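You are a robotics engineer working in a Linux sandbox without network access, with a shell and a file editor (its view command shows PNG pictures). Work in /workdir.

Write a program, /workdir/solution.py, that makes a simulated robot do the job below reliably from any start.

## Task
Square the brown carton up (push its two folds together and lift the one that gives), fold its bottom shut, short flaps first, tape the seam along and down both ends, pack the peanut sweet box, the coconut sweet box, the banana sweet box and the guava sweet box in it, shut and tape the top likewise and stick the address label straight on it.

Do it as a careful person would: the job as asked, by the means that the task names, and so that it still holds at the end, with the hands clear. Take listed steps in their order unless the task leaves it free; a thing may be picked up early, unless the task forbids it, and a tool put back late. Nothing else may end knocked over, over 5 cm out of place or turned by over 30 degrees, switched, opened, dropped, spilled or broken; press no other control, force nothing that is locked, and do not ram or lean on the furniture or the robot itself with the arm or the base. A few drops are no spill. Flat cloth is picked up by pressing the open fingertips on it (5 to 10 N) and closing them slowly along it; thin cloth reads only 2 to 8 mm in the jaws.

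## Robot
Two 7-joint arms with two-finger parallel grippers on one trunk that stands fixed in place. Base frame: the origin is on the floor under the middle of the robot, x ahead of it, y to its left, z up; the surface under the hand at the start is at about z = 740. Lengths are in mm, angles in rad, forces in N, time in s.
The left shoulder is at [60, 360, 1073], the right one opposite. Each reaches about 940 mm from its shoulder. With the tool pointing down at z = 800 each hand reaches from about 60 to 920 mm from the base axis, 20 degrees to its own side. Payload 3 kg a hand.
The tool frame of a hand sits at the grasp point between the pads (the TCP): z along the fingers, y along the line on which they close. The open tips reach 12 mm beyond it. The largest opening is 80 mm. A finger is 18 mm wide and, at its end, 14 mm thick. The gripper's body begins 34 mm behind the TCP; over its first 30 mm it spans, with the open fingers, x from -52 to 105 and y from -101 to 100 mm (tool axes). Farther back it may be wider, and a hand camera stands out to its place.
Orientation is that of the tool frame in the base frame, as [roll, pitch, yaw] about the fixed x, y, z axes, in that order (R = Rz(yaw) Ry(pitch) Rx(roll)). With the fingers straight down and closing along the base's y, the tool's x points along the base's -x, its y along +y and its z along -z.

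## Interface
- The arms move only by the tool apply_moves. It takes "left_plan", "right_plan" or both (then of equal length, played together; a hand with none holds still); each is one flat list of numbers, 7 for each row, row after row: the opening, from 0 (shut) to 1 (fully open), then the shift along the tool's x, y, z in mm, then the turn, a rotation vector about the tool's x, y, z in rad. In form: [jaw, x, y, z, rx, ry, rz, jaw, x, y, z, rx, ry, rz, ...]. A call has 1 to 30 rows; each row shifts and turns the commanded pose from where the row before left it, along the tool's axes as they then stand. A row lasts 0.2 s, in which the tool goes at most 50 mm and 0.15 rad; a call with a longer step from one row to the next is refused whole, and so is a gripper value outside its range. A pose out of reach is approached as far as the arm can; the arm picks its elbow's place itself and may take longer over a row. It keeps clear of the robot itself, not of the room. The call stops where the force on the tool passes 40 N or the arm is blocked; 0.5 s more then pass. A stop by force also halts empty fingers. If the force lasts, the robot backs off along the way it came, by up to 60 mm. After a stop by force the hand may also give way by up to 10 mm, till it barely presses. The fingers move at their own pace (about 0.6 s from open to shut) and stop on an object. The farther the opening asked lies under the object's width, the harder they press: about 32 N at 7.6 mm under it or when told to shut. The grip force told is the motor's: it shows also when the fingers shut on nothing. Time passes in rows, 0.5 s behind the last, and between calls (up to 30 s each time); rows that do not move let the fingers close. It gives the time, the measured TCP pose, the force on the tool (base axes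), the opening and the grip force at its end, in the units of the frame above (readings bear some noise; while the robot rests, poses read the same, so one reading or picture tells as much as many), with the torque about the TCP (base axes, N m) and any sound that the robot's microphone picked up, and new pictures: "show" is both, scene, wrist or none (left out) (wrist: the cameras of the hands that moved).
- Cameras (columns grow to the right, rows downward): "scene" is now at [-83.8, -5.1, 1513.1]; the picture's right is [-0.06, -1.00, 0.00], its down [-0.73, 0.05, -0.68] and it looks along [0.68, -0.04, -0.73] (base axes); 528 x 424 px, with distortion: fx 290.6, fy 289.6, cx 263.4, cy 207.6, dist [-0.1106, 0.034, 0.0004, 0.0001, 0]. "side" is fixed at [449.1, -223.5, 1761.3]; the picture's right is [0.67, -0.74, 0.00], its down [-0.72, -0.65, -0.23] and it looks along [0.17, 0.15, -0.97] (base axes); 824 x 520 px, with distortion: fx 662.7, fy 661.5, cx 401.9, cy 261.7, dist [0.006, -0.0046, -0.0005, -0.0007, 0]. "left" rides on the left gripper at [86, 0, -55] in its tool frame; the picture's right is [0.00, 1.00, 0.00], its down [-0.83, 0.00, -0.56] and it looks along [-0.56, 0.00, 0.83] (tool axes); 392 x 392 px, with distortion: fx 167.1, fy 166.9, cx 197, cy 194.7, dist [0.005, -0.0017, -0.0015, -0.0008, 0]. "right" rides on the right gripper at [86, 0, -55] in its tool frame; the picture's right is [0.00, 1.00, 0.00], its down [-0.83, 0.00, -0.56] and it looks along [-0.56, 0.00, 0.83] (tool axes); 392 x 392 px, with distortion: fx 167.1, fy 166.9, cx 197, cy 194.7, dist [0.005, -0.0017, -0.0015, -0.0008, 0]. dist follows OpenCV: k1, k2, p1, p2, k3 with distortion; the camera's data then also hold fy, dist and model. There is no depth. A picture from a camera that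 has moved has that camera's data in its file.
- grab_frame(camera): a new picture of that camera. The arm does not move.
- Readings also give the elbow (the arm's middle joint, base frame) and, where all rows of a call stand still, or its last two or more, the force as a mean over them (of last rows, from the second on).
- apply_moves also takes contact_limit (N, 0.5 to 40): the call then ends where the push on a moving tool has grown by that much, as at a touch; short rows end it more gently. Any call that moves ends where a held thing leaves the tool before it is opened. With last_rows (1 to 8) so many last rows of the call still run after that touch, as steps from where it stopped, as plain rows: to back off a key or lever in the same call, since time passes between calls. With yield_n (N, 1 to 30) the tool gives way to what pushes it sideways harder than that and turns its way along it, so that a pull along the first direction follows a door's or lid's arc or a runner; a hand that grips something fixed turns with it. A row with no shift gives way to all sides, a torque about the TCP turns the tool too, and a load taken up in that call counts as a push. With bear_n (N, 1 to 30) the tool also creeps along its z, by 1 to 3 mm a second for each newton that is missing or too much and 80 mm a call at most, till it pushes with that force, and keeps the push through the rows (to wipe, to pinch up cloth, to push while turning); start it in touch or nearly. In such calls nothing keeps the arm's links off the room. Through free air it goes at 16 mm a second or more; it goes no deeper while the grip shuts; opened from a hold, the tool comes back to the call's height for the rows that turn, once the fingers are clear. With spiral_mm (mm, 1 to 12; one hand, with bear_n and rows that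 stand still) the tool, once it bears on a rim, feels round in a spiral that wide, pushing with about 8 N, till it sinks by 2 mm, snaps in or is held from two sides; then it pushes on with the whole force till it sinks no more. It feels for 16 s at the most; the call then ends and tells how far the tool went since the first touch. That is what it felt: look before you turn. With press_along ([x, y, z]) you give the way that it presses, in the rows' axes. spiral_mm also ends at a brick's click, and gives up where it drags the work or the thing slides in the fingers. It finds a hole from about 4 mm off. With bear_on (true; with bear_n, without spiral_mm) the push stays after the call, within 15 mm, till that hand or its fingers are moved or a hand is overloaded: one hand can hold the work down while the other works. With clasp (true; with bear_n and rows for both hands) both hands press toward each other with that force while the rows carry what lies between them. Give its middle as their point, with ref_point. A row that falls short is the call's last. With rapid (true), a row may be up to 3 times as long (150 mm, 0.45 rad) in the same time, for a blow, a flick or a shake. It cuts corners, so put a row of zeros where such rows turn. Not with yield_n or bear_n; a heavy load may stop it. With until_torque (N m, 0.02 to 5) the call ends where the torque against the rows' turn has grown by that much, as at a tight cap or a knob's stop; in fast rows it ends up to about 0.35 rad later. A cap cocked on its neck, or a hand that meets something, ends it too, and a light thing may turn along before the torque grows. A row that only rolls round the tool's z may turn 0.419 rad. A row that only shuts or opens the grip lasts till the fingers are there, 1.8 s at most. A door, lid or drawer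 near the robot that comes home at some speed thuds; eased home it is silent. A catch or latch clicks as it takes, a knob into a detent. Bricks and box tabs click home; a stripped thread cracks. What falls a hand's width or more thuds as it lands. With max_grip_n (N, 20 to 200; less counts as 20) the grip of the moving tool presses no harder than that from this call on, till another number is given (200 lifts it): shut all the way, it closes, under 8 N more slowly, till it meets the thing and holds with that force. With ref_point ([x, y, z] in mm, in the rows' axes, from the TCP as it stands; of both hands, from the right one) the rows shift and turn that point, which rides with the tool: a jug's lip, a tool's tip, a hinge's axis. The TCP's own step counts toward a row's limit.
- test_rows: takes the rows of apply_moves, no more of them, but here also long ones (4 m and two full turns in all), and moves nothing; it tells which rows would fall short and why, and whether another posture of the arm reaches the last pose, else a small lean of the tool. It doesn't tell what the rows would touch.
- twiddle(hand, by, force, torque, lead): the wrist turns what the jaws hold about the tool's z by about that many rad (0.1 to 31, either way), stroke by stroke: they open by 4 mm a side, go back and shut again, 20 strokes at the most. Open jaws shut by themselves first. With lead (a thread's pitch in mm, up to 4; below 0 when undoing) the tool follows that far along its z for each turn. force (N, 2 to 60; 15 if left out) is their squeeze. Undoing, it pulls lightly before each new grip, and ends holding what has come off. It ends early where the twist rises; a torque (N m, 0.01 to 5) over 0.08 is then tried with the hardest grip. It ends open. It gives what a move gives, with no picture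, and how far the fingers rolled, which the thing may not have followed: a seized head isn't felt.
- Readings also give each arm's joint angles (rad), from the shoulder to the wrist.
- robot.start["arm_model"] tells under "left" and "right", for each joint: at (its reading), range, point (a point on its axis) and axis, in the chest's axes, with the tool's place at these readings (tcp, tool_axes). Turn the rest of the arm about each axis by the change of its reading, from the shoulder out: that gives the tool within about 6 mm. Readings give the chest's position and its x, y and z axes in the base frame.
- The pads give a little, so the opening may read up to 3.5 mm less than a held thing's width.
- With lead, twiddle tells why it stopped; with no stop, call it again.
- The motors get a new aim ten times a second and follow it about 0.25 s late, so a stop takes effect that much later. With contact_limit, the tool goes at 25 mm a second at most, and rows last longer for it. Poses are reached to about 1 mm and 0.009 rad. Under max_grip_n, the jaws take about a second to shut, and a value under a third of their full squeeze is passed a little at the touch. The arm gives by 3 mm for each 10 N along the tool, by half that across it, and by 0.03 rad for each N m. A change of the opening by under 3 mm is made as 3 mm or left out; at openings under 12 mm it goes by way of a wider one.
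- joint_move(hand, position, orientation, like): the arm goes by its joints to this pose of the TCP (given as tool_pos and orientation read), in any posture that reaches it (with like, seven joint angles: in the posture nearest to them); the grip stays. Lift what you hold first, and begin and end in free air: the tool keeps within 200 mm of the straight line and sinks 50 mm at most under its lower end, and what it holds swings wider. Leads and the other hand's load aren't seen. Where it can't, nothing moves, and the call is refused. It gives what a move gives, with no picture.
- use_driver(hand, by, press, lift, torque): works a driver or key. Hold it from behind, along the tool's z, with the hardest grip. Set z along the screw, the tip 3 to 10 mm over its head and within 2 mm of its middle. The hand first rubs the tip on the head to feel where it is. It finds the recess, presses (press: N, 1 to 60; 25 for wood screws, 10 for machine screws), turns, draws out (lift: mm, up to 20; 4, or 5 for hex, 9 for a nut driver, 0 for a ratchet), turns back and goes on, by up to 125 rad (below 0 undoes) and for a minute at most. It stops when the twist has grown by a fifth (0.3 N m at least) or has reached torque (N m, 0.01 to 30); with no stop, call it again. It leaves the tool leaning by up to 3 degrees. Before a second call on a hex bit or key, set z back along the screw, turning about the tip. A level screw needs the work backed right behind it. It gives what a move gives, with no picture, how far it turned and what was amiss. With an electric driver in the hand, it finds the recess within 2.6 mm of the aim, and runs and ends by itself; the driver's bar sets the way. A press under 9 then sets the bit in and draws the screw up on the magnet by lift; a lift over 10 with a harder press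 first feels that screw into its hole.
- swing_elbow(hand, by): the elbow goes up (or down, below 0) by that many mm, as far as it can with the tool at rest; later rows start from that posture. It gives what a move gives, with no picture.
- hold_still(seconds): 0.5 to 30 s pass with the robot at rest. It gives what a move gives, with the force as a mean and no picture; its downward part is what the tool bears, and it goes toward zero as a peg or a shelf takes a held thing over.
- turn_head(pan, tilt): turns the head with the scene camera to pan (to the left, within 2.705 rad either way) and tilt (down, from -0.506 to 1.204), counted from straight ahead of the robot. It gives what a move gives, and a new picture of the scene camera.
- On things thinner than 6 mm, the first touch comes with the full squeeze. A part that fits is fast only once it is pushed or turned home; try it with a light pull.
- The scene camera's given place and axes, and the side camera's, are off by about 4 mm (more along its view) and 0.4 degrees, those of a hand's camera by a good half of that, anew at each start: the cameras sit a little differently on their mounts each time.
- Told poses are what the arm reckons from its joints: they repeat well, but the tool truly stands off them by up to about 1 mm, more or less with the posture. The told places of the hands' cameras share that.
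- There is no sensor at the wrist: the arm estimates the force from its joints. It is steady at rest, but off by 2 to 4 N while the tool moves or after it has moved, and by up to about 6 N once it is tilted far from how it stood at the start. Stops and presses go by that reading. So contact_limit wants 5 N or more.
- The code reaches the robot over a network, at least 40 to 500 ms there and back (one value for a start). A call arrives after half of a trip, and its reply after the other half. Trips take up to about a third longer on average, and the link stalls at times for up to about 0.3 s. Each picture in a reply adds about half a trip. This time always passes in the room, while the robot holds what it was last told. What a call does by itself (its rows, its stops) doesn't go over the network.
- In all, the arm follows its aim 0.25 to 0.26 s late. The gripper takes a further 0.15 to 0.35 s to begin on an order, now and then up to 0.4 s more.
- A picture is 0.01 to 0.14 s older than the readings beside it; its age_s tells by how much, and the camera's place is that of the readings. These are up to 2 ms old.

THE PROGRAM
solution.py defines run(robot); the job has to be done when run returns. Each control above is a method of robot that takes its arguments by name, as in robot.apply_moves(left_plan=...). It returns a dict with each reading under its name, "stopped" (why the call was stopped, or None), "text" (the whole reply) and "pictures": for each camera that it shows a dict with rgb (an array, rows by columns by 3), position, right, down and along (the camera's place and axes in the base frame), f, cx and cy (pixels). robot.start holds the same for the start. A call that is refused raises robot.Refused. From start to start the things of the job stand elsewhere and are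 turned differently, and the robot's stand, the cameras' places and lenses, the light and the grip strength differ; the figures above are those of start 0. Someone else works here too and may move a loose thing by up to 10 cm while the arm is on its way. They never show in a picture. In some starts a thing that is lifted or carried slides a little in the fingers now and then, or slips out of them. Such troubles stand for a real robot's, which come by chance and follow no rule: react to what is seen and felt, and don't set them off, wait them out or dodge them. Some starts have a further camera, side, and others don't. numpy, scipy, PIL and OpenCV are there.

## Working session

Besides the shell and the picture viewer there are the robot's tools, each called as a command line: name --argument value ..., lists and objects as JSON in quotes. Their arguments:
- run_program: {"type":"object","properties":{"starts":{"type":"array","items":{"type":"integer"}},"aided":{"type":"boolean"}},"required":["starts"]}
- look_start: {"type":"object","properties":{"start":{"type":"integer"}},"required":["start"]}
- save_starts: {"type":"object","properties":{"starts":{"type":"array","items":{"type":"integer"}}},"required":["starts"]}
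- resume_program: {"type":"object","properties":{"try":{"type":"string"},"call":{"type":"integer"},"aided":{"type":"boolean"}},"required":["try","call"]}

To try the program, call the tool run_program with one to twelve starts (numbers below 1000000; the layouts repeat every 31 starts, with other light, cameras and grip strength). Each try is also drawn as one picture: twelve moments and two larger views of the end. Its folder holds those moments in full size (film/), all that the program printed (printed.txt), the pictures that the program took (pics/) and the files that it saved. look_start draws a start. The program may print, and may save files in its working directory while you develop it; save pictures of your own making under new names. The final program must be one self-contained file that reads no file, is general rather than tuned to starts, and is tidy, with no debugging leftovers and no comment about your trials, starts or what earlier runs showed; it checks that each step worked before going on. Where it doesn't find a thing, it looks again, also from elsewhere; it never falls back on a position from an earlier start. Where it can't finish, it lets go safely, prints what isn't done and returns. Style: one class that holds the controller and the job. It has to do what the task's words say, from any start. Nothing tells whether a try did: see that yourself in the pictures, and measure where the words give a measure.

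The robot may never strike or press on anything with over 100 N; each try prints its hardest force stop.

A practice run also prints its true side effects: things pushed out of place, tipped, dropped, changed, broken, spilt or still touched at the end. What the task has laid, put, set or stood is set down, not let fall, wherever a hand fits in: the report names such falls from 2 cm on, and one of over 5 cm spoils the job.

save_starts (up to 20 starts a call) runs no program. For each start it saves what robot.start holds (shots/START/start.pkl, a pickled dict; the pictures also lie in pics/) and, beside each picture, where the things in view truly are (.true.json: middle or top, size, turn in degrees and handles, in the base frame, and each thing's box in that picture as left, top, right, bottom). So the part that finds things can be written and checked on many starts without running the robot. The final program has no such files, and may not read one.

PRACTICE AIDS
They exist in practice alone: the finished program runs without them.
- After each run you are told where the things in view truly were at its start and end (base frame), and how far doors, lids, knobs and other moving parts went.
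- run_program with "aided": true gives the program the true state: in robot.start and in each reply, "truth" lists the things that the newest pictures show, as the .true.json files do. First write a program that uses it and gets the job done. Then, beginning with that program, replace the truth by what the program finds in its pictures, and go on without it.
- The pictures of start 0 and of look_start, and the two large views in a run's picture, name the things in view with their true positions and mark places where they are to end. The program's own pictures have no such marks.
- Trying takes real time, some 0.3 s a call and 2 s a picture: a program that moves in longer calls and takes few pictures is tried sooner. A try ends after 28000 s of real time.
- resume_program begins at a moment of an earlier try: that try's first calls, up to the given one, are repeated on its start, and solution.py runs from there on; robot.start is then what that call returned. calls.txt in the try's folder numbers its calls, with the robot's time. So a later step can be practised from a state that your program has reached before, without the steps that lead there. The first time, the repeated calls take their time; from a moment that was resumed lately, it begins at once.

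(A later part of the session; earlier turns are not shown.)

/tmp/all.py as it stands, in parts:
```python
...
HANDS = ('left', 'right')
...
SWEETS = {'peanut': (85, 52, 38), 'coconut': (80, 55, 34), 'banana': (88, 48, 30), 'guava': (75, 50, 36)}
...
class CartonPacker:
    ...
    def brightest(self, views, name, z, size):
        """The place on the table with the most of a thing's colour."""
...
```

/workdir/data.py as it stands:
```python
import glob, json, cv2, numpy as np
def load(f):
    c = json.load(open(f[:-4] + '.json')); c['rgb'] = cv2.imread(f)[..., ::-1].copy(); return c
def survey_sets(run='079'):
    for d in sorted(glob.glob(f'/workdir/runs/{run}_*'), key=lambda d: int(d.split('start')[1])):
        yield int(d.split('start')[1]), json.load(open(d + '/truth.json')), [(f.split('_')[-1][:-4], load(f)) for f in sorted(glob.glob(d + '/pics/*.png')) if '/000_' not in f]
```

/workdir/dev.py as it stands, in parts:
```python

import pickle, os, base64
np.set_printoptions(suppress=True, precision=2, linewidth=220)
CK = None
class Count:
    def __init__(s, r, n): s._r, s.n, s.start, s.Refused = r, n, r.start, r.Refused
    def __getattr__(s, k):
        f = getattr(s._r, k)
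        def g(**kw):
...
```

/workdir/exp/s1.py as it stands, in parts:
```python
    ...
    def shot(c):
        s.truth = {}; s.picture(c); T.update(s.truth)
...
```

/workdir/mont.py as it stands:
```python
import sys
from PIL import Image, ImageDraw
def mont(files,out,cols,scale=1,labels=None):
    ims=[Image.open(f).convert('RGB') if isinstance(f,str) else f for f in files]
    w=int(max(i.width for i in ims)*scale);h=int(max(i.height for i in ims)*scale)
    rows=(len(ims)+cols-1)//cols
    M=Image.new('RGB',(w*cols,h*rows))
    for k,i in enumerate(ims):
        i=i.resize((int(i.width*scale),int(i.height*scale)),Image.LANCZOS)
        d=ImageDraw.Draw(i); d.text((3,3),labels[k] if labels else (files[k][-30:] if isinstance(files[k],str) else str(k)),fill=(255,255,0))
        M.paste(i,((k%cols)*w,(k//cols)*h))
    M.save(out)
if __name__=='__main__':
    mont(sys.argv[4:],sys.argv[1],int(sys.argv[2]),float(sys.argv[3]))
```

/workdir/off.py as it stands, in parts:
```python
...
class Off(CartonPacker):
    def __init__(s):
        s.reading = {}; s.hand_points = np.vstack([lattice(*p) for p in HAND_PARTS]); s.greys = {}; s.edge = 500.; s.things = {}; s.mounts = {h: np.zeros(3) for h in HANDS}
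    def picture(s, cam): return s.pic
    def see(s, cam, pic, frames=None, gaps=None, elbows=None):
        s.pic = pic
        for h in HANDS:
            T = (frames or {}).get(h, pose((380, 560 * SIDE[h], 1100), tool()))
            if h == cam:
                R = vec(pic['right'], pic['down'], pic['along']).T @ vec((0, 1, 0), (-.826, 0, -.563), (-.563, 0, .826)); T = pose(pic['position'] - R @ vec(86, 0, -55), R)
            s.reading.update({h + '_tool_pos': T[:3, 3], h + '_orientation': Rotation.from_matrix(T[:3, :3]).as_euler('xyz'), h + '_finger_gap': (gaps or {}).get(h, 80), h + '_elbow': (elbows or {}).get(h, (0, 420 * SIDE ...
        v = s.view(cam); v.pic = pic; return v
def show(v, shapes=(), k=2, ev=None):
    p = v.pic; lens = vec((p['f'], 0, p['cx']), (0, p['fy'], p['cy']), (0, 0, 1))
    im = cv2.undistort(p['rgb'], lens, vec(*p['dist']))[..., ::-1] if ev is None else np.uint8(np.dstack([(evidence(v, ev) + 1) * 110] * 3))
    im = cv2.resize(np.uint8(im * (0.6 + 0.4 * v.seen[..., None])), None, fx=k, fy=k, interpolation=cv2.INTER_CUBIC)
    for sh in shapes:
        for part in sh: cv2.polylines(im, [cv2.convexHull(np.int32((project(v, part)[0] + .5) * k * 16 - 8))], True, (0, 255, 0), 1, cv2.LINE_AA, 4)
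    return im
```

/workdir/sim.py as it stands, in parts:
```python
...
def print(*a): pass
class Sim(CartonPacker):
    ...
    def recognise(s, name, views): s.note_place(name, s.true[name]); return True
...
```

run_program --starts '[22,1,24,9]' --aided true

```text
start 22: the program ran to its end; ended at 150 s after 110 calls; force stops 1, the hardest at 52 N; side effects: parcel left bottom is still touched; parcel right bottom is still touched; parcel back bottom is still touched; parcel front bottom is still touched; picture: runs/084_start22/film.png
truly, at the start (base frame, mm): brown carton middle [556.0, -105.0, 742.0], turned -90.0 degrees; peanut sweet box middle [448.0, 73.0, 759.0], turned -55.0 degrees; brown carton inside top [512.0, -105.0, 818.0], turned -90.0 degrees; coconut sweet box middle [478.0, 246.0, 757.0], turned -126.0 degrees; banana sweet box middle [556.0, 143.0, 755.0], turned -169.0 degrees; guava sweet box middle [770.0, 1.0, 758.0], turned 15.0 degrees; address label middle [713.0, 110.0, 815.0], turned -90.0 degrees; brown carton back top flap middle [644.0, -256.0, 751.0], turned to 0.0 degrees (shut 90.0, open 0.0); brown carton back wall middle [555.0, -255.0, 751.0], turned to 178.0 degrees (shut 90.0, open 0.0); label feeder middle [746.0, 110.0, 777.0], turned -90.0 degrees; brown carton back bottom flap middle [466.0, -255.0, 751.0], turned to 0.0 degrees (shut 90.0, open 0.0); brown carton front top flap middle [645.0, -106.0, 742.0], turned to 0.0 degrees (shut 90.0, open 0.0); brown carton left top flap middle [641.0, -76.0, 748.0], turned to 0.0 degrees (shut 90.0, open 0.0); brown carton left wall middle [556.0, -75.0, 748.0], turned to 2.0 degrees (shut 90.0, open 0.0); brown carton front bottom flap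 middle [467.0, -105.0, 742.0], turned to 0.0 degrees (shut 90.0, open 0.0); red tape gun middle [614.0, -566.0, 769.0], turned 10.0 degrees
truly, at the end (base frame, mm): brown carton middle [577.0, -126.0, 866.0], turned -176.0 degrees; peanut sweet box middle [448.0, 73.0, 759.0], turned -55.0 degrees; brown carton inside top [583.0, -203.0, 911.0], turned -176.0 degrees; coconut sweet box middle [478.0, 246.0, 757.0], turned -126.0 degrees; banana sweet box middle [556.0, 143.0, 755.0], turned -169.0 degrees; guava sweet box middle [770.0, 1.0, 758.0], turned 15.0 degrees; address label middle [713.0, 110.0, 815.0], turned -90.0 degrees; brown carton left bottom flap middle [655.0, -196.0, 939.0], turned to 46.9 degrees (shut 90.0, open 0.0); brown carton right bottom flap middle [495.0, -211.0, 942.0], turned to 42.0 degrees (shut 90.0, open 0.0); brown carton left wall middle [683.0, -196.0, 866.0], turned to 84.9 degrees (shut 90.0, open 0.0); brown carton right wall middle [469.0, -211.0, 866.0], turned to 84.9 degrees (shut 90.0, open 0.0); brown carton front bottom flap middle [577.0, -125.0, 955.0], turned to -1.9 degrees (shut 90.0, open 0.0); brown carton back bottom flap middle [575.0, -282.0, 955.0], turned to -2.5 degrees (shut 90.0, open 0.0); brown carton back wall middle [575.0, -280.0, 866.0], turned to 95.1 degrees (shut 90.0, open 0.0); brown carton left top flap middle [683.0, -196.0, 782.0], turned to 0.0 degrees (shut 90.0, open 0.0); brown carton right top flap middle [469.0, -210.0, 782.0], turned to 0.0 degrees (shut 90.0, open 0.0)
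truly, parts that move: brown carton back top flap turns from 90 (shut) to 0 (open) degrees: 0 at the start, 0 to 0.1 on the way, 0 at the end; brown carton back wall turns from 90 (shut) to 0 (open) degrees: 178 at the start, 46.6 to 178 on the way, 95.1 at the end; brown carton back bottom flap turns from 90 (shut) to 0 (open) degrees: 0 at the start, -14.3 to 0 on the way, -2.5 at the end; brown carton front top flap turns from 90 (shut) to 0 (open) degrees: 0 at the start, 0 to 1.3 on the way, 1.3 at the end; brown carton left top flap turns from 90 (shut) to 0 (open) degrees: 0 at the start, 0 to 0 on the way, 0 at the end; brown carton left wall turns from 90 (shut) to 0 (open) degrees: 2 at the start, 2 to 133.4 on the way, 84.9 at the end; brown carton front bottom flap turns from 90 (shut) to 0 (open) degrees: 0 at the start, -3.2 to 0.8 on the way, -1.9 at the end; brown carton right top flap turns from 90 (shut) to 0 (open) degrees: -0 at the start, -0 to -0 on the way, 0 at the end
 call 32 t 30
spots [ 577. -200.] (np.int64(565), -195) 20.20354720539534 35.28575003830144 []
STEP square_up call 32 t 30
  see peanut True 0.73 [446.7   71.58] 124.0 err [-1.3  -1.42] -1.0
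  see banana True 0.84 [555.06 144.79] 11.6 err [-0.94  1.79] 0.6
  see guava True 0.94 [767.68   5.8 ] 13.7 err [-2.32  4.8 ] -1.3
  see flat True 0.97 [ 555.04 -179.85] -90.4 
press [-5.7 -0.8 16.4]
slid [-4.6  5.6 13.9]
  see peanut True 0.74 [446.53  70.88] -56.2 err [-1.47 -2.12] -1.2
  see banana True 0.84 [555.08 144.2 ] 11.2 err [-0.92  1.2 ] 0.2
  see guava True 0.94 [766.38   4.39] 14.1 err [-3.62  3.39] -0.9
  see flat True 0.97 [ 577.55 -198.11] -90.4 
squeeze [ 0.4 26.1  8.5] [  1.5 -25.7   1.5]
25 [0.9 4.3 0.6] [-0.4 -5.3  0.6]
95 [0.8 1.5 1.1] [ 0.1 -3.   0. ]
 #61 t=70 pressed: c=[ 575. -241.  819.] x=[ 0.01 -1.    0.  ] z=[1.   0.01 0.  ] th=92.4 kB=0 kt=0 ft=0 lB=0 lt=0 rB=-0 rt=-0 Fl[0.7 1.7 1.9] Fr[ 1.4 -0.9  9.2] 
 #68 t=78 over: c=[ 576. -190.  798.] x=[ 0. -1.  0.] z=[ 1.  0. -0.] th=133.4 kB=0 kt=0 fB=0 ft=0 lB=0 lt=0 rt=-0 Fl[ 1.9 -2.1 -1.6] Fr[-0.5  0.1 -0.6] 
STEP stand_up call 71 t 103
  #75 carton 0.86 [ 578.99 -248.52  818.5 ] yaw -89.7 [88.] | err [ 2.63 -1.51 -0.07] -0.0 th=89 kB=0 kt=0 fB=1 lB=0 lt=0 rB=0 rt=0
tube [ 578.99 -248.52  818.5 ] -89.67489707451797 88.36771090759098 0.8619119995720795
 #76 t=106 lying: c=[ 576. -247.  819.] x=[ 0.01 -1.   -0.  ] z=[ 1.    0.01 -0.  ] th=88.8 kB=0 kt=0 lB=0 lt=0 rB=0 rt=0 Fl[ 2.5  0.1 -0.6] Fr[-2.  -0.2 -2.5] 
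gap 3.9
 #88 t=124 hanging: c=[ 562. -241.  910.] x=[ 0.   -1.   -0.01] z=[ 0.05  0.01 -1.  ] th=85.5 kB=-4 kt=0 fB=1 lB=0 rB=0 rt=0 Fl[ 0.4 -0.7  0.3] Fr[ 0.5  0.9 -1.3] 
 #91 t=129 above: c=[ 576. -199.  878.] x=[-1.   -0.   -0.01] z=[ 0.01 -0.08 -1.  ] th=85.4 kB=-4 kt=0 fB=1 lB=0 rB=0 rt=0 Fl[-0.5  0.1 -0.6] Fr[ 1.1  2.  -0.9] 
STEP fold_short_flaps call 97 t 135
  #101 carton 0.89 [ 573.3  -192.83  867.  ] yaw -0.0 [8. 6. 5. 3.] | err [-3.    2.67  0.8 ] 0.1 th=85 kB=-0 kt=0 fB=1 ft=1 lB=0 rB=0
TROUBLE stopped: stopped in row 16 (left hand): the force on the tool passed its limit at 52 N (the readings are from after the stop); the commanded pose is now the measured one
 #110 t=150 trouble: c=[ 576. -205.  866.] x=[-1.   -0.08 -0.  ] z=[ 0. -0. -1.] th=84.2 kB=-2 fB=-3 lB=47 lt=0 rB=42 rt=0 Fl[-0.3 -1.5  0.3] Fr[2.3 1.2 1.2] 
left [ 494.9 -198.6  965.3] [0.695, 0.508, 0.309, 1.733, -0.749, 0.778, 1.454]
right [ 653.2 -195.7  963.3] [-0.628, 0.831, 1.15, 1.641, -0.628, 1.421, -2.485]

start 1: the program ran to its end; ended at 197 s after 144 calls; force stops 0; side effects: none; picture: runs/084_start1/film.png
truly, at the start (base frame, mm): peanut sweet box middle [590.0, -40.0, 759.0], turned -87.0 degrees; brown carton inside top [763.0, -187.0, 818.0], turned -179.0 degrees; coconut sweet box middle [552.0, 102.0, 757.0], turned -16.0 degrees; banana sweet box middle [721.0, -27.0, 755.0], turned -173.0 degrees; guava sweet box middle [662.0, 116.0, 758.0], turned 82.0 degrees; address label middle [813.0, 10.0, 815.0], turned -90.0 degrees; brown carton right top flap middle [586.0, -320.0, 744.0], turned to -0.0 degrees (shut 90.0, open 0.0); brown carton back top flap middle [616.0, -323.0, 751.0], turned to 0.0 degrees (shut 90.0, open 0.0); brown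 carton back wall middle [614.0, -234.0, 751.0], turned to 178.0 degrees (shut 90.0, open 0.0); brown carton right bottom flap middle [582.0, -150.0, 744.0], turned to -0.0 degrees (shut 90.0, open 0.0); brown carton back bottom flap middle [612.0, -146.0, 751.0], turned to 0.0 degrees (shut 90.0, open 0.0); brown carton front top flap middle [766.0, -320.0, 742.0], turned to 0.0 degrees (shut 90.0, open 0.0); brown carton left top flap middle [796.0, -315.0, 748.0], turned to 0.0 degrees (shut 90.0, open 0.0); brown carton left wall middle [794.0, -231.0, 748.0], turned to 2.0 degrees (shut 90.0, open 0.0); brown carton front bottom flap middle [762.0, -142.0, 742.0], turned to 0.0 degrees (shut 90.0, open 0.0); brown carton left bottom flap middle [792.0, -146.0, 748.0], turned to 0.0 degrees (shut 90.0, open 0.0)
truly, at the end (base frame, mm): brown carton middle [647.0, -329.0, 742.0], turned -90.0 degrees; peanut sweet box middle [594.0, 226.0, 759.0], turned -136.0 degrees; coconut sweet box middle [552.0, 102.0, 757.0], turned -16.0 degrees; banana sweet box middle [666.0, 38.0, 755.0], turned -170.0 degrees; guava sweet box middle [662.0, 116.0, 758.0], turned 82.0 degrees; address label middle [813.0, 10.0, 815.0], turned -90.0 degrees; brown carton back bottom flap middle [558.0, -331.0, 895.0], turned to 0.2 degrees (shut 90.0, open 0.0); brown carton back wall middle [647.0, -331.0, 895.0], turned to 91.0 degrees (shut 90.0, open 0.0); brown carton right bottom flap middle [562.0, -437.0, 818.0], turned to -0.0 degrees (shut 90.0, open 0.0); brown carton left bottom flap middle [562.0, -223.0, 819.0], turned to 0.0 degrees (shut 90.0, open 0.0); brown carton right wall middle [647.0, -437.0, 819.0], turned to 89.0 degrees (shut 90.0, open 0.0); brown carton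 front bottom flap middle [558.0, -329.0, 742.0], turned to 0.7 degrees (shut 90.0, open 0.0); brown carton left wall middle [647.0, -223.0, 819.0], turned to 89.0 degrees (shut 90.0, open 0.0); brown carton back top flap middle [736.0, -332.0, 895.0], turned to 0.0 degrees (shut 90.0, open 0.0); brown carton right top flap middle [732.0, -437.0, 818.0], turned to 0.0 degrees (shut 90.0, open 0.0); brown carton left top flap middle [732.0, -224.0, 819.0], turned to 0.0 degrees (shut 90.0, open 0.0)
truly, parts that move: brown carton right top flap turns from 90 (shut) to 0 (open) degrees: -0 at the start, -0 to -0 on the way, 0 at the end; brown carton back top flap turns from 90 (shut) to 0 (open) degrees: 0 at the start, 0 to 0 on the way, 0 at the end; brown carton back wall turns from 90 (shut) to 0 (open) degrees: 178 at the start, 46.7 to 178 on the way, 91 at the end; brown carton right bottom flap turns from 90 (shut) to 0 (open) degrees: -0 at the start, -0 to -0 on the way, -0 at the end; brown carton back bottom flap turns from 90 (shut) to 0 (open) degrees: 0 at the start, 0 to 0.2 on the way, 0.2 at the end; brown carton front top flap turns from 90 (shut) to 0 (open) degrees: 0 at the start, 0 to 0.3 on the way, 0.3 at the end; brown carton left top flap turns from 90 (shut) to 0 (open) degrees: 0 at the start, 0 to 0 on the way, 0 at the end; brown carton left wall turns from 90 (shut) to 0 (open) degrees: 2 at the start, 2 to 133.3 on the way, 89 at the end
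 -0.8
  see peanut True 0.77 [591.09 -41.41] 94.5 err [ 1.09 -1.41] 1.5
  see peanut True 0.77 [591.25 -40.77] 94.3 err [ 1.25 -0.77] 1.3
gap 51.4
  see banana True 0.93 [723.55 -23.83] 7.1 err [2.55 3.17] 0.1
  see guava True 0.94 [661.75 118.87] 80.7 err [-0.25  2.87] -1.3
  see flat True 0.97 [ 686.9  -231.76] -179.4 
press [-4.  -0.2 16.2]
slid [-4.6 -3.4 15.8]
  see banana True 0.92 [723.94 -23.81] 7.4 err [2.94 3.19] 0.4
  see guava True 0.94 [661.96 118.67] 80.4 err [-0.04  2.67] -1.6
  see flat True 0.97 [ 636.92 -283.87] -101.0 
  see banana True 0.92 [724.68 -23.65] 8.4 err [3.68 3.35] 1.4
  see guava True 0.93 [662.36 119.21] 81.3 err [0.36 3.21] -0.7
  see flat True 0.97 [ 635.66 -283.25] -102.0 
press [-1.2  0.5 16.2]
slid [-0.7 -1.4 15.7]
  see banana True 0.92 [725.09 -23.47] -172.7 err [4.09 3.53] 0.3
  see guava True 0.93 [662.35 119.05] 81.2 err [0.35 3.05] -0.8
  see flat True 0.97 [ 643.5  -281.08] -94.6 
press [-4.8 -1.3 16. ]
slid [-1.7  1.5 15.3]
  see banana True 0.92 [723.64 -24.  ] 7.5 err [2.64 3.  ] 0.5
  see guava True 0.93 [662.44 118.68] 81.7 err [0.44 2.68] -0.3
  see flat True 0.96 [ 645.34 -281.02] -90.8 
squeeze [-5.1 24.9  6.2] [  3.4 -24.5   1.5]
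25 [-2.3  3.2 -1.2] [ 1.  -5.8  0.4]
95 [-1.8  2.8  2. ] [ 2.8 -3.3  2.2]
 #122 t=150 pressed: c=[ 647. -324.  819.] x=[-0. -1. -0.] z=[ 1. -0. -0.] th=92.3 kB=0 kt=0 fB=0 ft=0 lB=0 lt=0 rB=-0 rt=0 Fl[-1.7  3.5  1. ] Fr[ 4.3 -3.2  9.6] 
 #129 t=159 over: c=[ 648. -273.  798.] x=[-0.01 -1.    0.  ] z=[ 1.   -0.01 -0.  ] th=133.3 kB=0 kt=0 fB=0 ft=0 lB=0 rB=-0 rt=0 Fl[-1.4 -0.4 -1.3] Fr[1.7 0.7 2.8] 
STEP stand_up call 132 t 184
  #136 carton 0.87 [ 649.24 -333.15  818.5 ] yaw -89.9 [88.] | err [ 2.24 -3.15 -0.05] 0.3 th=89 kB=0 kt=0 lB=0 lt=0 rB=-0 rt=0
tube [ 649.24 -333.15  818.5 ] -89.90528841142216 88.10756062098578 0.8690461639653997
 #137 t=187 lying: c=[ 647. -330.  819.] x=[-0. -1. -0.] z=[ 1. -0. -0.] th=89.0 kB=0 kt=0 lB=0 lt=0 rB=-0 rt=0 Fl[-0.4 -1.5  0.7] Fr[2.7 1.1 1. ] 
TROUBLE out of reach: right hand would fall short: row 1, 3 (row 1: joint 6 at its end (1 is at the shoulder); short by 7.0 mm and 0.0 rad; another posture of the arm reaches the last pose)
 #144 t=197 trouble: c=[ 647. -330.  819.] x=[-0. -1. -0.] z=[ 1. -0. -0.] th=89.0 kB=0 kt=0 fB=1 lB=0 rB=-0 rt=0 Fl[-1.2 -0.7 -0.2] Fr[-0.1 -0.3  0.2] 
left [ 430.   340.2 1060. ] [0.021, -0.543, 0.03, 2.634, 0.023, 1.045, 0.037]
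right [ 510.8 -334.4  964. ] [-1.293, -1.196, 1.756, 2.946, 0.093, -0.574, -0.386]

start 24: the program ran to its end; ended at 80 s after 59 calls; force stops 0; side effects: none; picture: runs/084_start24/film.png
truly, at the start (base frame, mm): peanut sweet box middle [352.0, 32.0, 759.0], turned -167.0 degrees; brown carton inside top [426.0, -218.0, 818.0], turned 20.0 degrees; coconut sweet box middle [306.0, 219.0, 757.0], turned -173.0 degrees; banana sweet box middle [416.0, 143.0, 755.0], turned 15.0 degrees; guava sweet box middle [424.0, 241.0, 758.0], turned -140.0 degrees; address label middle [624.0, 111.0, 815.0], turned -83.0 degrees; brown carton back bottom flap middle [582.0, -208.0, 751.0], turned to 0.0 degrees (shut 90.0, open 0.0); brown carton front bottom flap middle [441.0, -260.0, 742.0], turned to 0.0 degrees (shut 90.0, open 0.0); brown carton left bottom flap middle [411.0, -267.0, 748.0], turned to 0.0 degrees (shut 90.0, open 0.0); red tape gun middle [485.0, -483.0, 769.0], turned 24.0 degrees; brown carton back wall middle [551.0, -125.0, 751.0], turned to 178.0 degrees (shut 90.0, open 0.0); label feeder middle [657.0, 116.0, 777.0], turned -83.0 degrees; brown carton left wall middle [382.0, -187.0, 748.0], turned to 2.0 degrees (shut 90.0, open 0.0); brown carton back top flap middle [521.0, -42.0, 751.0], turned to 0.0 degrees (shut 90.0, open 0.0); brown carton front top flap middle [380.0, -93.0, 742.0], turned to 0.0 degrees (shut 90.0, open 0.0); brown carton left top flap middle [353.0, -107.0, 748.0], turned to 0.0 degrees (shut 90.0, open 0.0)
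truly, at the end (base frame, mm): brown carton middle [411.0, -177.0, 742.0], turned 20.0 degrees; peanut sweet box middle [352.0, 32.0, 759.0], turned -167.0 degrees; brown carton inside top [426.0, -218.0, 818.0], turned 20.0 degrees; coconut sweet box middle [306.0, 219.0, 757.0], turned -173.0 degrees; banana sweet box middle [416.0, 143.0, 755.0], turned 15.0 degrees; guava sweet box middle [424.0, 241.0, 758.0], turned -140.0 degrees; address label middle [624.0, 111.0, 815.0], turned -83.0 degrees; red tape gun middle [485.0, -483.0, 769.0], turned 24.0 degrees
truly, parts that move: brown carton back bottom flap turns from 90 (shut) to 0 (open) degrees: 0 at the start, 0 to 0 on the way, 0 at the end; brown carton front bottom flap turns from 90 (shut) to 0 (open) degrees: 0 at the start, 0 to 0 on the way, 0 at the end; brown carton left bottom flap turns from 90 (shut) to 0 (open) degrees: 0 at the start, 0 to 0 on the way, 0 at the end; brown carton back wall turns from 90 (shut) to 0 (open) degrees: 178 at the start, 178 to 178 on the way, 178 at the end; brown carton left wall turns from 90 (shut) to 0 (open) degrees: 2 at the start, 2 to 2 on the way, 2 at the end; brown carton back top flap turns from 90 (shut) to 0 (open) degrees: 0 at the start, 0 to 0 on the way, 0 at the end; brown carton front top flap turns from 90 (shut) to 0 (open) degrees: 0 at the start, 0 to 0 on the way, 0 at the end; brown carton left top flap turns from 90 (shut) to 0 (open) degrees: 0 at the start, 0 to 0 on the way, 0 at the end
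STEP survey call 0 t 0
  see flat True 0.97 [ 478.24 -150.37] 19.3 
  see gun True 0.91 [ 478.33 -484.79] 23.6 err [-6.67 -1.79] -0.4
  see label True 0.88 [624.33 112.23] 6.9 err [0.33 1.23] -0.1
  see peanut True 0.67 [348.02  31.97] 9.2 err [-3.98 -0.03] -3.8
  see coconut True 0.92 [304.54 223.67] 7.4 err [-1.46  4.67] 0.4
  see banana True 0.91 [415.1  145.05] 15.4 err [-0.9   2.05] 0.4
  see guava True 0.90 [424.65 242.23] 38.6 err [0.65 1.23] -1.4
  see gun True 0.94 [ 484.02 -483.05] 23.8 err [-0.98 -0.05] -0.2
  see peanut True 0.70 [352.99  29.15] -170.9 err [ 0.99 -2.85] -3.9
  see banana True 0.85 [415.96 144.42] 15.1 err [-0.04  1.42] 0.1
  see guava True 0.89 [424.4  240.05] 41.5 err [ 0.4  -0.95] 1.5
  see flat True 0.97 [ 481.15 -151.29] 19.4 
  see banana True 0.89 [415.44 140.82] 15.5 err [-0.56 -2.18] 0.5
  see guava True 0.93 [422.73 237.57] 40.6 err [-1.27 -3.43] 0.6
  see peanut True 0.70 [349.7   29.21] 12.0 err [-2.3  -2.79] -1.0
  see peanut True 0.78 [350.13  32.31] 14.7 err [-1.87  0.31] 1.7
  see banana True 0.86 [415.91 142.87] 15.3 err [-0.09 -0.13] 0.3
  see guava True 0.94 [423.42 240.76] 40.0 err [-0.58 -0.24] 0.0
  see coconut True 0.90 [305.41 218.25] 7.4 err [-0.59 -0.75] 0.4
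  see peanut True 0.75 [351.35  31.66] -167.2 err [-0.65 -0.34] -0.2
  see guava True 0.95 [423.85 240.61] 40.4 err [-0.15 -0.39] 0.4
  see banana True 0.95 [414.49 142.29] 15.1 err [-1.51 -0.71] 0.1
  see peanut True 0.80 [351.46  31.44] 11.6 err [-0.54 -0.56] -1.4
  see coconut True 0.93 [304.94 218.17] 7.1 err [-1.06 -0.83] 0.1
  see banana True 0.94 [414.4  141.92] 15.4 err [-1.6  -1.08] 0.4
  see guava True 0.95 [423.37 239.77] 39.5 err [-0.63 -1.23] -0.5
  see label False 0.31 [624.33 112.23] 6.9 err [0.33 1.23] -0.1
  see label True 0.89 [624.29 112.1 ] 6.8 err [0.29 1.1 ] -0.2
  see label False 0.31 [624.29 112.1 ] 6.8 err [0.29 1.1 ] -0.2
  see label True 0.88 [624.33 112.24] 6.8 err [0.33 1.24] -0.2
  see label False 0.30 [624.33 112.24] 6.8 err [0.33 1.24] -0.2
  see label True 0.89 [624.32 112.23] 6.8 err [0.32 1.23] -0.2
  see label False 0.35 [624.32 112.23] 6.8 err [0.32 1.23] -0.2
  see label True 0.89 [624.31 112.23] 6.9 err [0.31 1.23] -0.1
TROUBLE the label cannot be seen clearly
 #59 t=78 trouble: ? th=90.0  Fl[-0.1 -0.1  0.6] Fr[-0.7 -1.6 -0.3] 
left [ 380.   559.5 1099.4] [-0.168, -0.59, -0.346, 2.532, -0.202, 1.178, -0.379]
right [ 379.7 -559.8 1099.8] [-0.211, -0.583, -0.307, 2.534, -0.18, 1.173, -0.403]

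start 9: the program ran to its end; ended at 202 s after 113 calls; force stops 1, the hardest at 50 N; side effects: parcel left bottom is still touched; parcel right bottom is still touched; picture: runs/084_start9/film.png
truly, at the start (base frame, mm): brown carton middle [722.0, -158.0, 742.0], turned -102.0 degrees; peanut sweet box middle [641.0, 124.0, 759.0], turned -42.0 degrees; brown carton inside top [678.0, -149.0, 818.0], turned -102.0 degrees; coconut sweet box middle [639.0, 281.0, 757.0], turned -62.0 degrees; banana sweet box middle [756.0, 76.0, 755.0], turned -40.0 degrees; guava sweet box middle [764.0, 301.0, 758.0], turned 107.0 degrees; address label middle [871.0, 105.0, 815.0], turned -110.0 degrees; brown carton back bottom flap middle [604.0, -286.0, 751.0], turned to 0.0 degrees (shut 90.0, open 0.0); brown carton back wall middle [691.0, -305.0, 751.0], turned to 178.0 degrees (shut 90.0, open 0.0); brown carton back top flap middle [778.0, -323.0, 751.0], turned to 0.0 degrees (shut 90.0, open 0.0); brown carton front bottom flap middle [635.0, -140.0, 742.0], turned to 0.0 degrees (shut 90.0, open 0.0); brown carton left bottom flap middle [645.0, -111.0, 748.0], turned to 0.0 degrees (shut 90.0, open 0.0); brown carton left wall middle [728.0, -128.0, 748.0], turned to 2.0 degrees (shut 90.0, open 0.0); brown carton front top flap middle [809.0, -176.0, 742.0], turned to 0.0 degrees (shut 90.0, open 0.0); brown carton left top flap middle [811.0, -146.0, 748.0], turned to 0.0 degrees (shut 90.0, open 0.0); red tape gun middle [864.0, -450.0, 769.0], turned 5.0 degrees
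truly, at the end (base frame, mm): brown carton middle [668.0, -33.0, 866.0], turned -178.0 degrees; peanut sweet box middle [641.0, 124.0, 759.0], turned -42.0 degrees; brown carton inside top [671.0, -110.0, 911.0], turned -178.0 degrees; coconut sweet box middle [639.0, 281.0, 757.0], turned -62.0 degrees; banana sweet box middle [756.0, 76.0, 755.0], turned -40.0 degrees; guava sweet box middle [764.0, 301.0, 758.0], turned 107.0 degrees; address label middle [871.0, 105.0, 815.0], turned -110.0 degrees; brown carton right bottom flap middle [584.0, -115.0, 942.0], turned to 42.0 degrees (shut 90.0, open 0.0); brown carton left bottom flap middle [744.0, -105.0, 939.0], turned to 47.0 degrees (shut 90.0, open 0.0); brown carton right wall middle [559.0, -114.0, 866.0], turned to 85.5 degrees (shut 90.0, open 0.0); brown carton left wall middle [772.0, -106.0, 866.0], turned to 85.5 degrees (shut 90.0, open 0.0); brown carton front bottom flap middle [668.0, -32.0, 955.0], turned to -1.4 degrees (shut 90.0, open 0.0); brown carton back bottom flap middle [663.0, -188.0, 955.0], turned to -2.0 degrees (shut 90.0, open 0.0); brown carton back wall middle [663.0, -187.0, 866.0], turned to 94.5 degrees (shut 90.0, open 0.0); brown carton left top flap middle [772.0, -106.0, 782.0], turned to -0.0 degrees (shut 90.0, open 0.0); brown carton right top flap middle [559.0, -114.0, 782.0], turned to 0.0 degrees (shut 90.0, open 0.0)
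truly, parts that move: brown carton back bottom flap turns from 90 (shut) to 0 (open) degrees: 0 at the start, -13.6 to 0.2 on the way, -2 at the end; brown carton back wall turns from 90 (shut) to 0 (open) degrees: 178 at the start, 46.4 to 178 on the way, 94.5 at the end; brown carton back top flap turns from 90 (shut) to 0 (open) degrees: 0 at the start, 0 to 0.1 on the way, 0.1 at the end; brown carton front bottom flap turns from 90 (shut) to 0 (open) degrees: 0 at the start, -2.7 to 0.6 on the way, -1.4 at the end; brown carton left bottom flap turns from 90 (shut) to 0 (open) degrees: 0 at the start, 0 to 47 on the way, 47 at the end; brown carton left wall turns from 90 (shut) to 0 (open) degrees: 2 at the start, 2 to 133.7 on the way, 85.5 at the end; brown carton front top flap turns from 90 (shut) to 0 (open) degrees: 0 at the start, 0 to 1.3 on the way, 1.3 at the end; brown carton left top flap turns from 90 (shut) to 0 (open) degrees: 0 at the start, 0 to 0 on the way, -0 at the end
1.06] -0.6
STEP choose_spots call 32 t 44
spots [ 633. -200.] (np.float64(648.0), -105) 19.41950803265415 89.7447247320936 []
STEP square_up call 32 t 44
  see banana True 0.85 [756.24  77.96] 140.4 err [0.24 1.96] 0.4
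  see flat True 0.97 [ 704.12 -229.66] -102.1 
press [-3.9 -1.4 13.5]
slid [ 4.7 -2.2 14. ]
  see banana True 0.85 [755.77  77.49] 140.6 err [-0.23  1.49] 0.6
  see flat True 0.96 [ 636.69 -201.93] -90.0 
  see peanut True 0.74 [641.33 124.58] 141.0 err [0.33 0.58] 3.0
  see banana True 0.86 [756.67  76.78] -40.0 err [0.67 0.78] -0.0
  see guava True 0.92 [763.25 303.97] 104.4 err [-0.75  2.97] -2.6
  see flat True 0.96 [ 635.57 -203.13] -90.9 
squeeze [-1.6 24.3  6.4] [  1.  -24.8  -0.2]
25 [-0.8  4.6 -0.1] [-1.4 -6.1 -0.2]
95 [-0.6  2.9  1.3] [ 0.7 -4.9  2.7]
 #64 t=101 pressed: c=[ 638. -247.  819.] x=[-0. -1. -0.] z=[ 1. -0.  0.] th=92.6 kB=0 kt=0 fB=0 ft=0 lB=0 lt=0 rt=0 Fl[-0.6  3.5  1. ] Fr[ 2.6 -2.6  8.1] 
 #71 t=112 over: c=[ 638. -196.  798.] x=[-0.01 -1.   -0.  ] z=[ 1.   -0.01  0.  ] th=133.6 kB=0 kt=0 fB=0 ft=0 rB=-0 rt=0 Fl[-0.2 -1.1 -2. ] Fr[2.9 0.3 1.9] 
STEP stand_up call 74 t 139
  #78 carton 0.86 [ 639.71 -256.67  818.5 ] yaw -89.8 [87.] | err [ 1.71 -4.58 -0.05] 0.2 th=89 kB=0 kt=0 lB=0 lt=-0 rB=-0 rt=0
tube [ 639.71 -256.67  818.5 ] -89.84651170948463 87.20877653644729 0.8608684799617555
 #79 t=142 lying: c=[ 638. -252.  819.] x=[ 0. -1. -0.] z=[ 1.  0. -0.] th=89.3 kB=0 kt=0 lB=0 lt=-0 rB=-0 rt=0 Fl[ 0.9  0.  -0.4] Fr[ 1.5 -0.1 -1.2] 
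gap 4.0
 #91 t=166 hanging: c=[ 622. -247.  910.] x=[ 0. -1. -0.] z=[ 0.04  0.   -1.  ] th=86.1 kB=-4 kt=0 fB=0 lB=0 rB=-0 rt=0 Fl[-1.5 -0.2  1.3] Fr[ 0.7  0.5 -0.5] 
 #94 t=172 above: c=[ 663. -109.  878.] x=[-1.   -0.01  0.  ] z=[ 0.   -0.07 -1.  ] th=85.7 kB=-4 kt=0 fB=0 lB=0 rB=-0 rt=0 Fl[-1.7 -0.4  1.1] Fr[ 0.9  0.7 -0.9] 
STEP fold_short_flaps call 100 t 180
  #104 carton 0.87 [ 662.46 -106.33  867.  ] yaw -1.2 [11. 10.  4.  7.] | err [-0.24 -1.33  0.8 ] -1.3 th=86 kB=-0 kt=0 fB=0 ft=1 lB=0 rB=-0
TROUBLE stopped: stopped in row 16 (left hand): the force on the tool passed its limit at 50 N (the readings are from after the stop); the commanded pose is now the measured one
 #113 t=201 trouble: c=[ 666. -110.  866.] x=[-1.   -0.04 -0.  ] z=[ 0. -0. -1.] th=85.5 kB=-2 fB=-1 lB=47 lt=-0 rB=42 rt=0 Fl[-1.2 -1.8  1. ] Fr[4.5 0.7 1.7] 
left [ 583.4 -110.9  964.6] [0.644, 0.457, 0.133, 1.815, -0.625, 0.613, 1.204]
right [ 742.6 -112.5  964.1] [-0.134, 1.145, 1.051, 0.883, -0.761, 1.7, -2.51]
```

```bash
cd /workdir; ls runs/084_start24/pics | grep png | tail -12 | tr '\n' ' '; python3 mont.py v/m.png 2 1.3 $(ls runs/084_start24/pics/*left.png | tail -2)
```

```text
040_scene.png 043_left.png 047_scene.png 048_scene.png 051_left.png 055_scene.png 056_scene.png 059_left.png 063_scene.png 064_scene.png 065_side.png 066_scene.png 
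```

View /workdir/v/m.png

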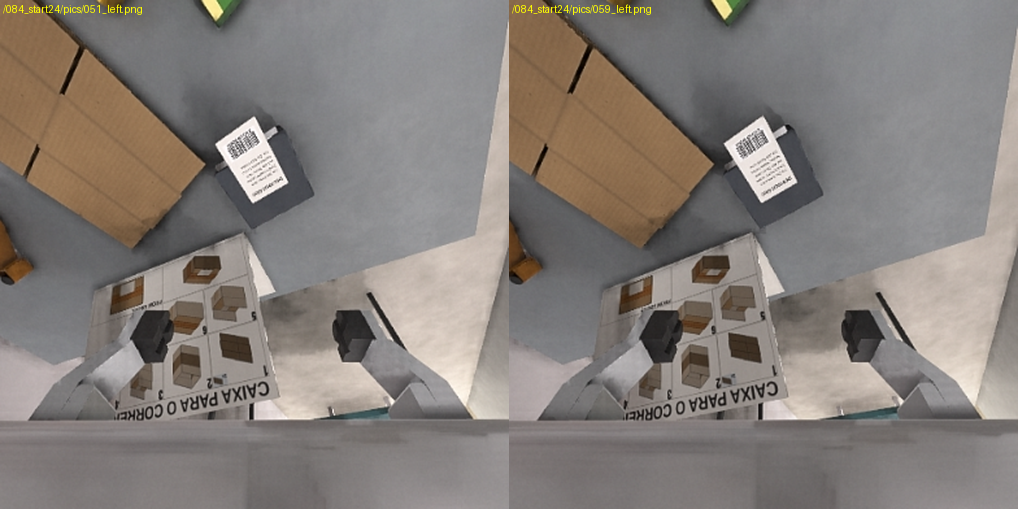

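```bash
cd /workdir; python3 - <<'E'
s=open('off.py').read()
s=s.replace("s.mounts = {h: np.zeros(3) for h in HANDS}","s.mounts = {h: [] for h in HANDS}; s.places = {}; s.loose = list(SWEETS)")
s+='''
import pickle
def off(run, ck=None):
    d = glob.glob('/workdir/runs/' + run)[0]; c = pickle.load(open(d + '/ck.pkl', 'rb')); o = Off(); o.__dict__.update(c[ck or list(c)[-1]][1]); o.dir = d
    o.shot = lambda n, **k: (lambda f: o.see(f.split('_')[-1][:-4], data.load(f), **k))(glob.glob(f'{d}/pics/{n:03d}_*.png')[0])
    return o
'''
open('off.py','w').write(s)
E
cat > /tmp/t20.py <<'E'
import os,sys; os.chdir('/workdir'); sys.path.insert(0,'.')
exec(open('off.py').read())
o=off('084_start24'); v=o.shot(51)
print(o.brightest([v],'label',815,100), o.recognise('label',[v]), o.match, o.greys)
cv2.imwrite('v/m.png',np.hstack([show(v,k=1.3),show(v,ev=['white'],k=1.3)]))
E
python3 /tmp/t20.py
```

```text
[769. -20.] False 0.2985787940453018 {'scene': array([4.548, 4.575, 4.602], dtype=float32), 'right': array([4.783, 4.789, 4.791], dtype=float32), 'left': array([4.701, 4.699, 4.708], dtype=float32)}
```

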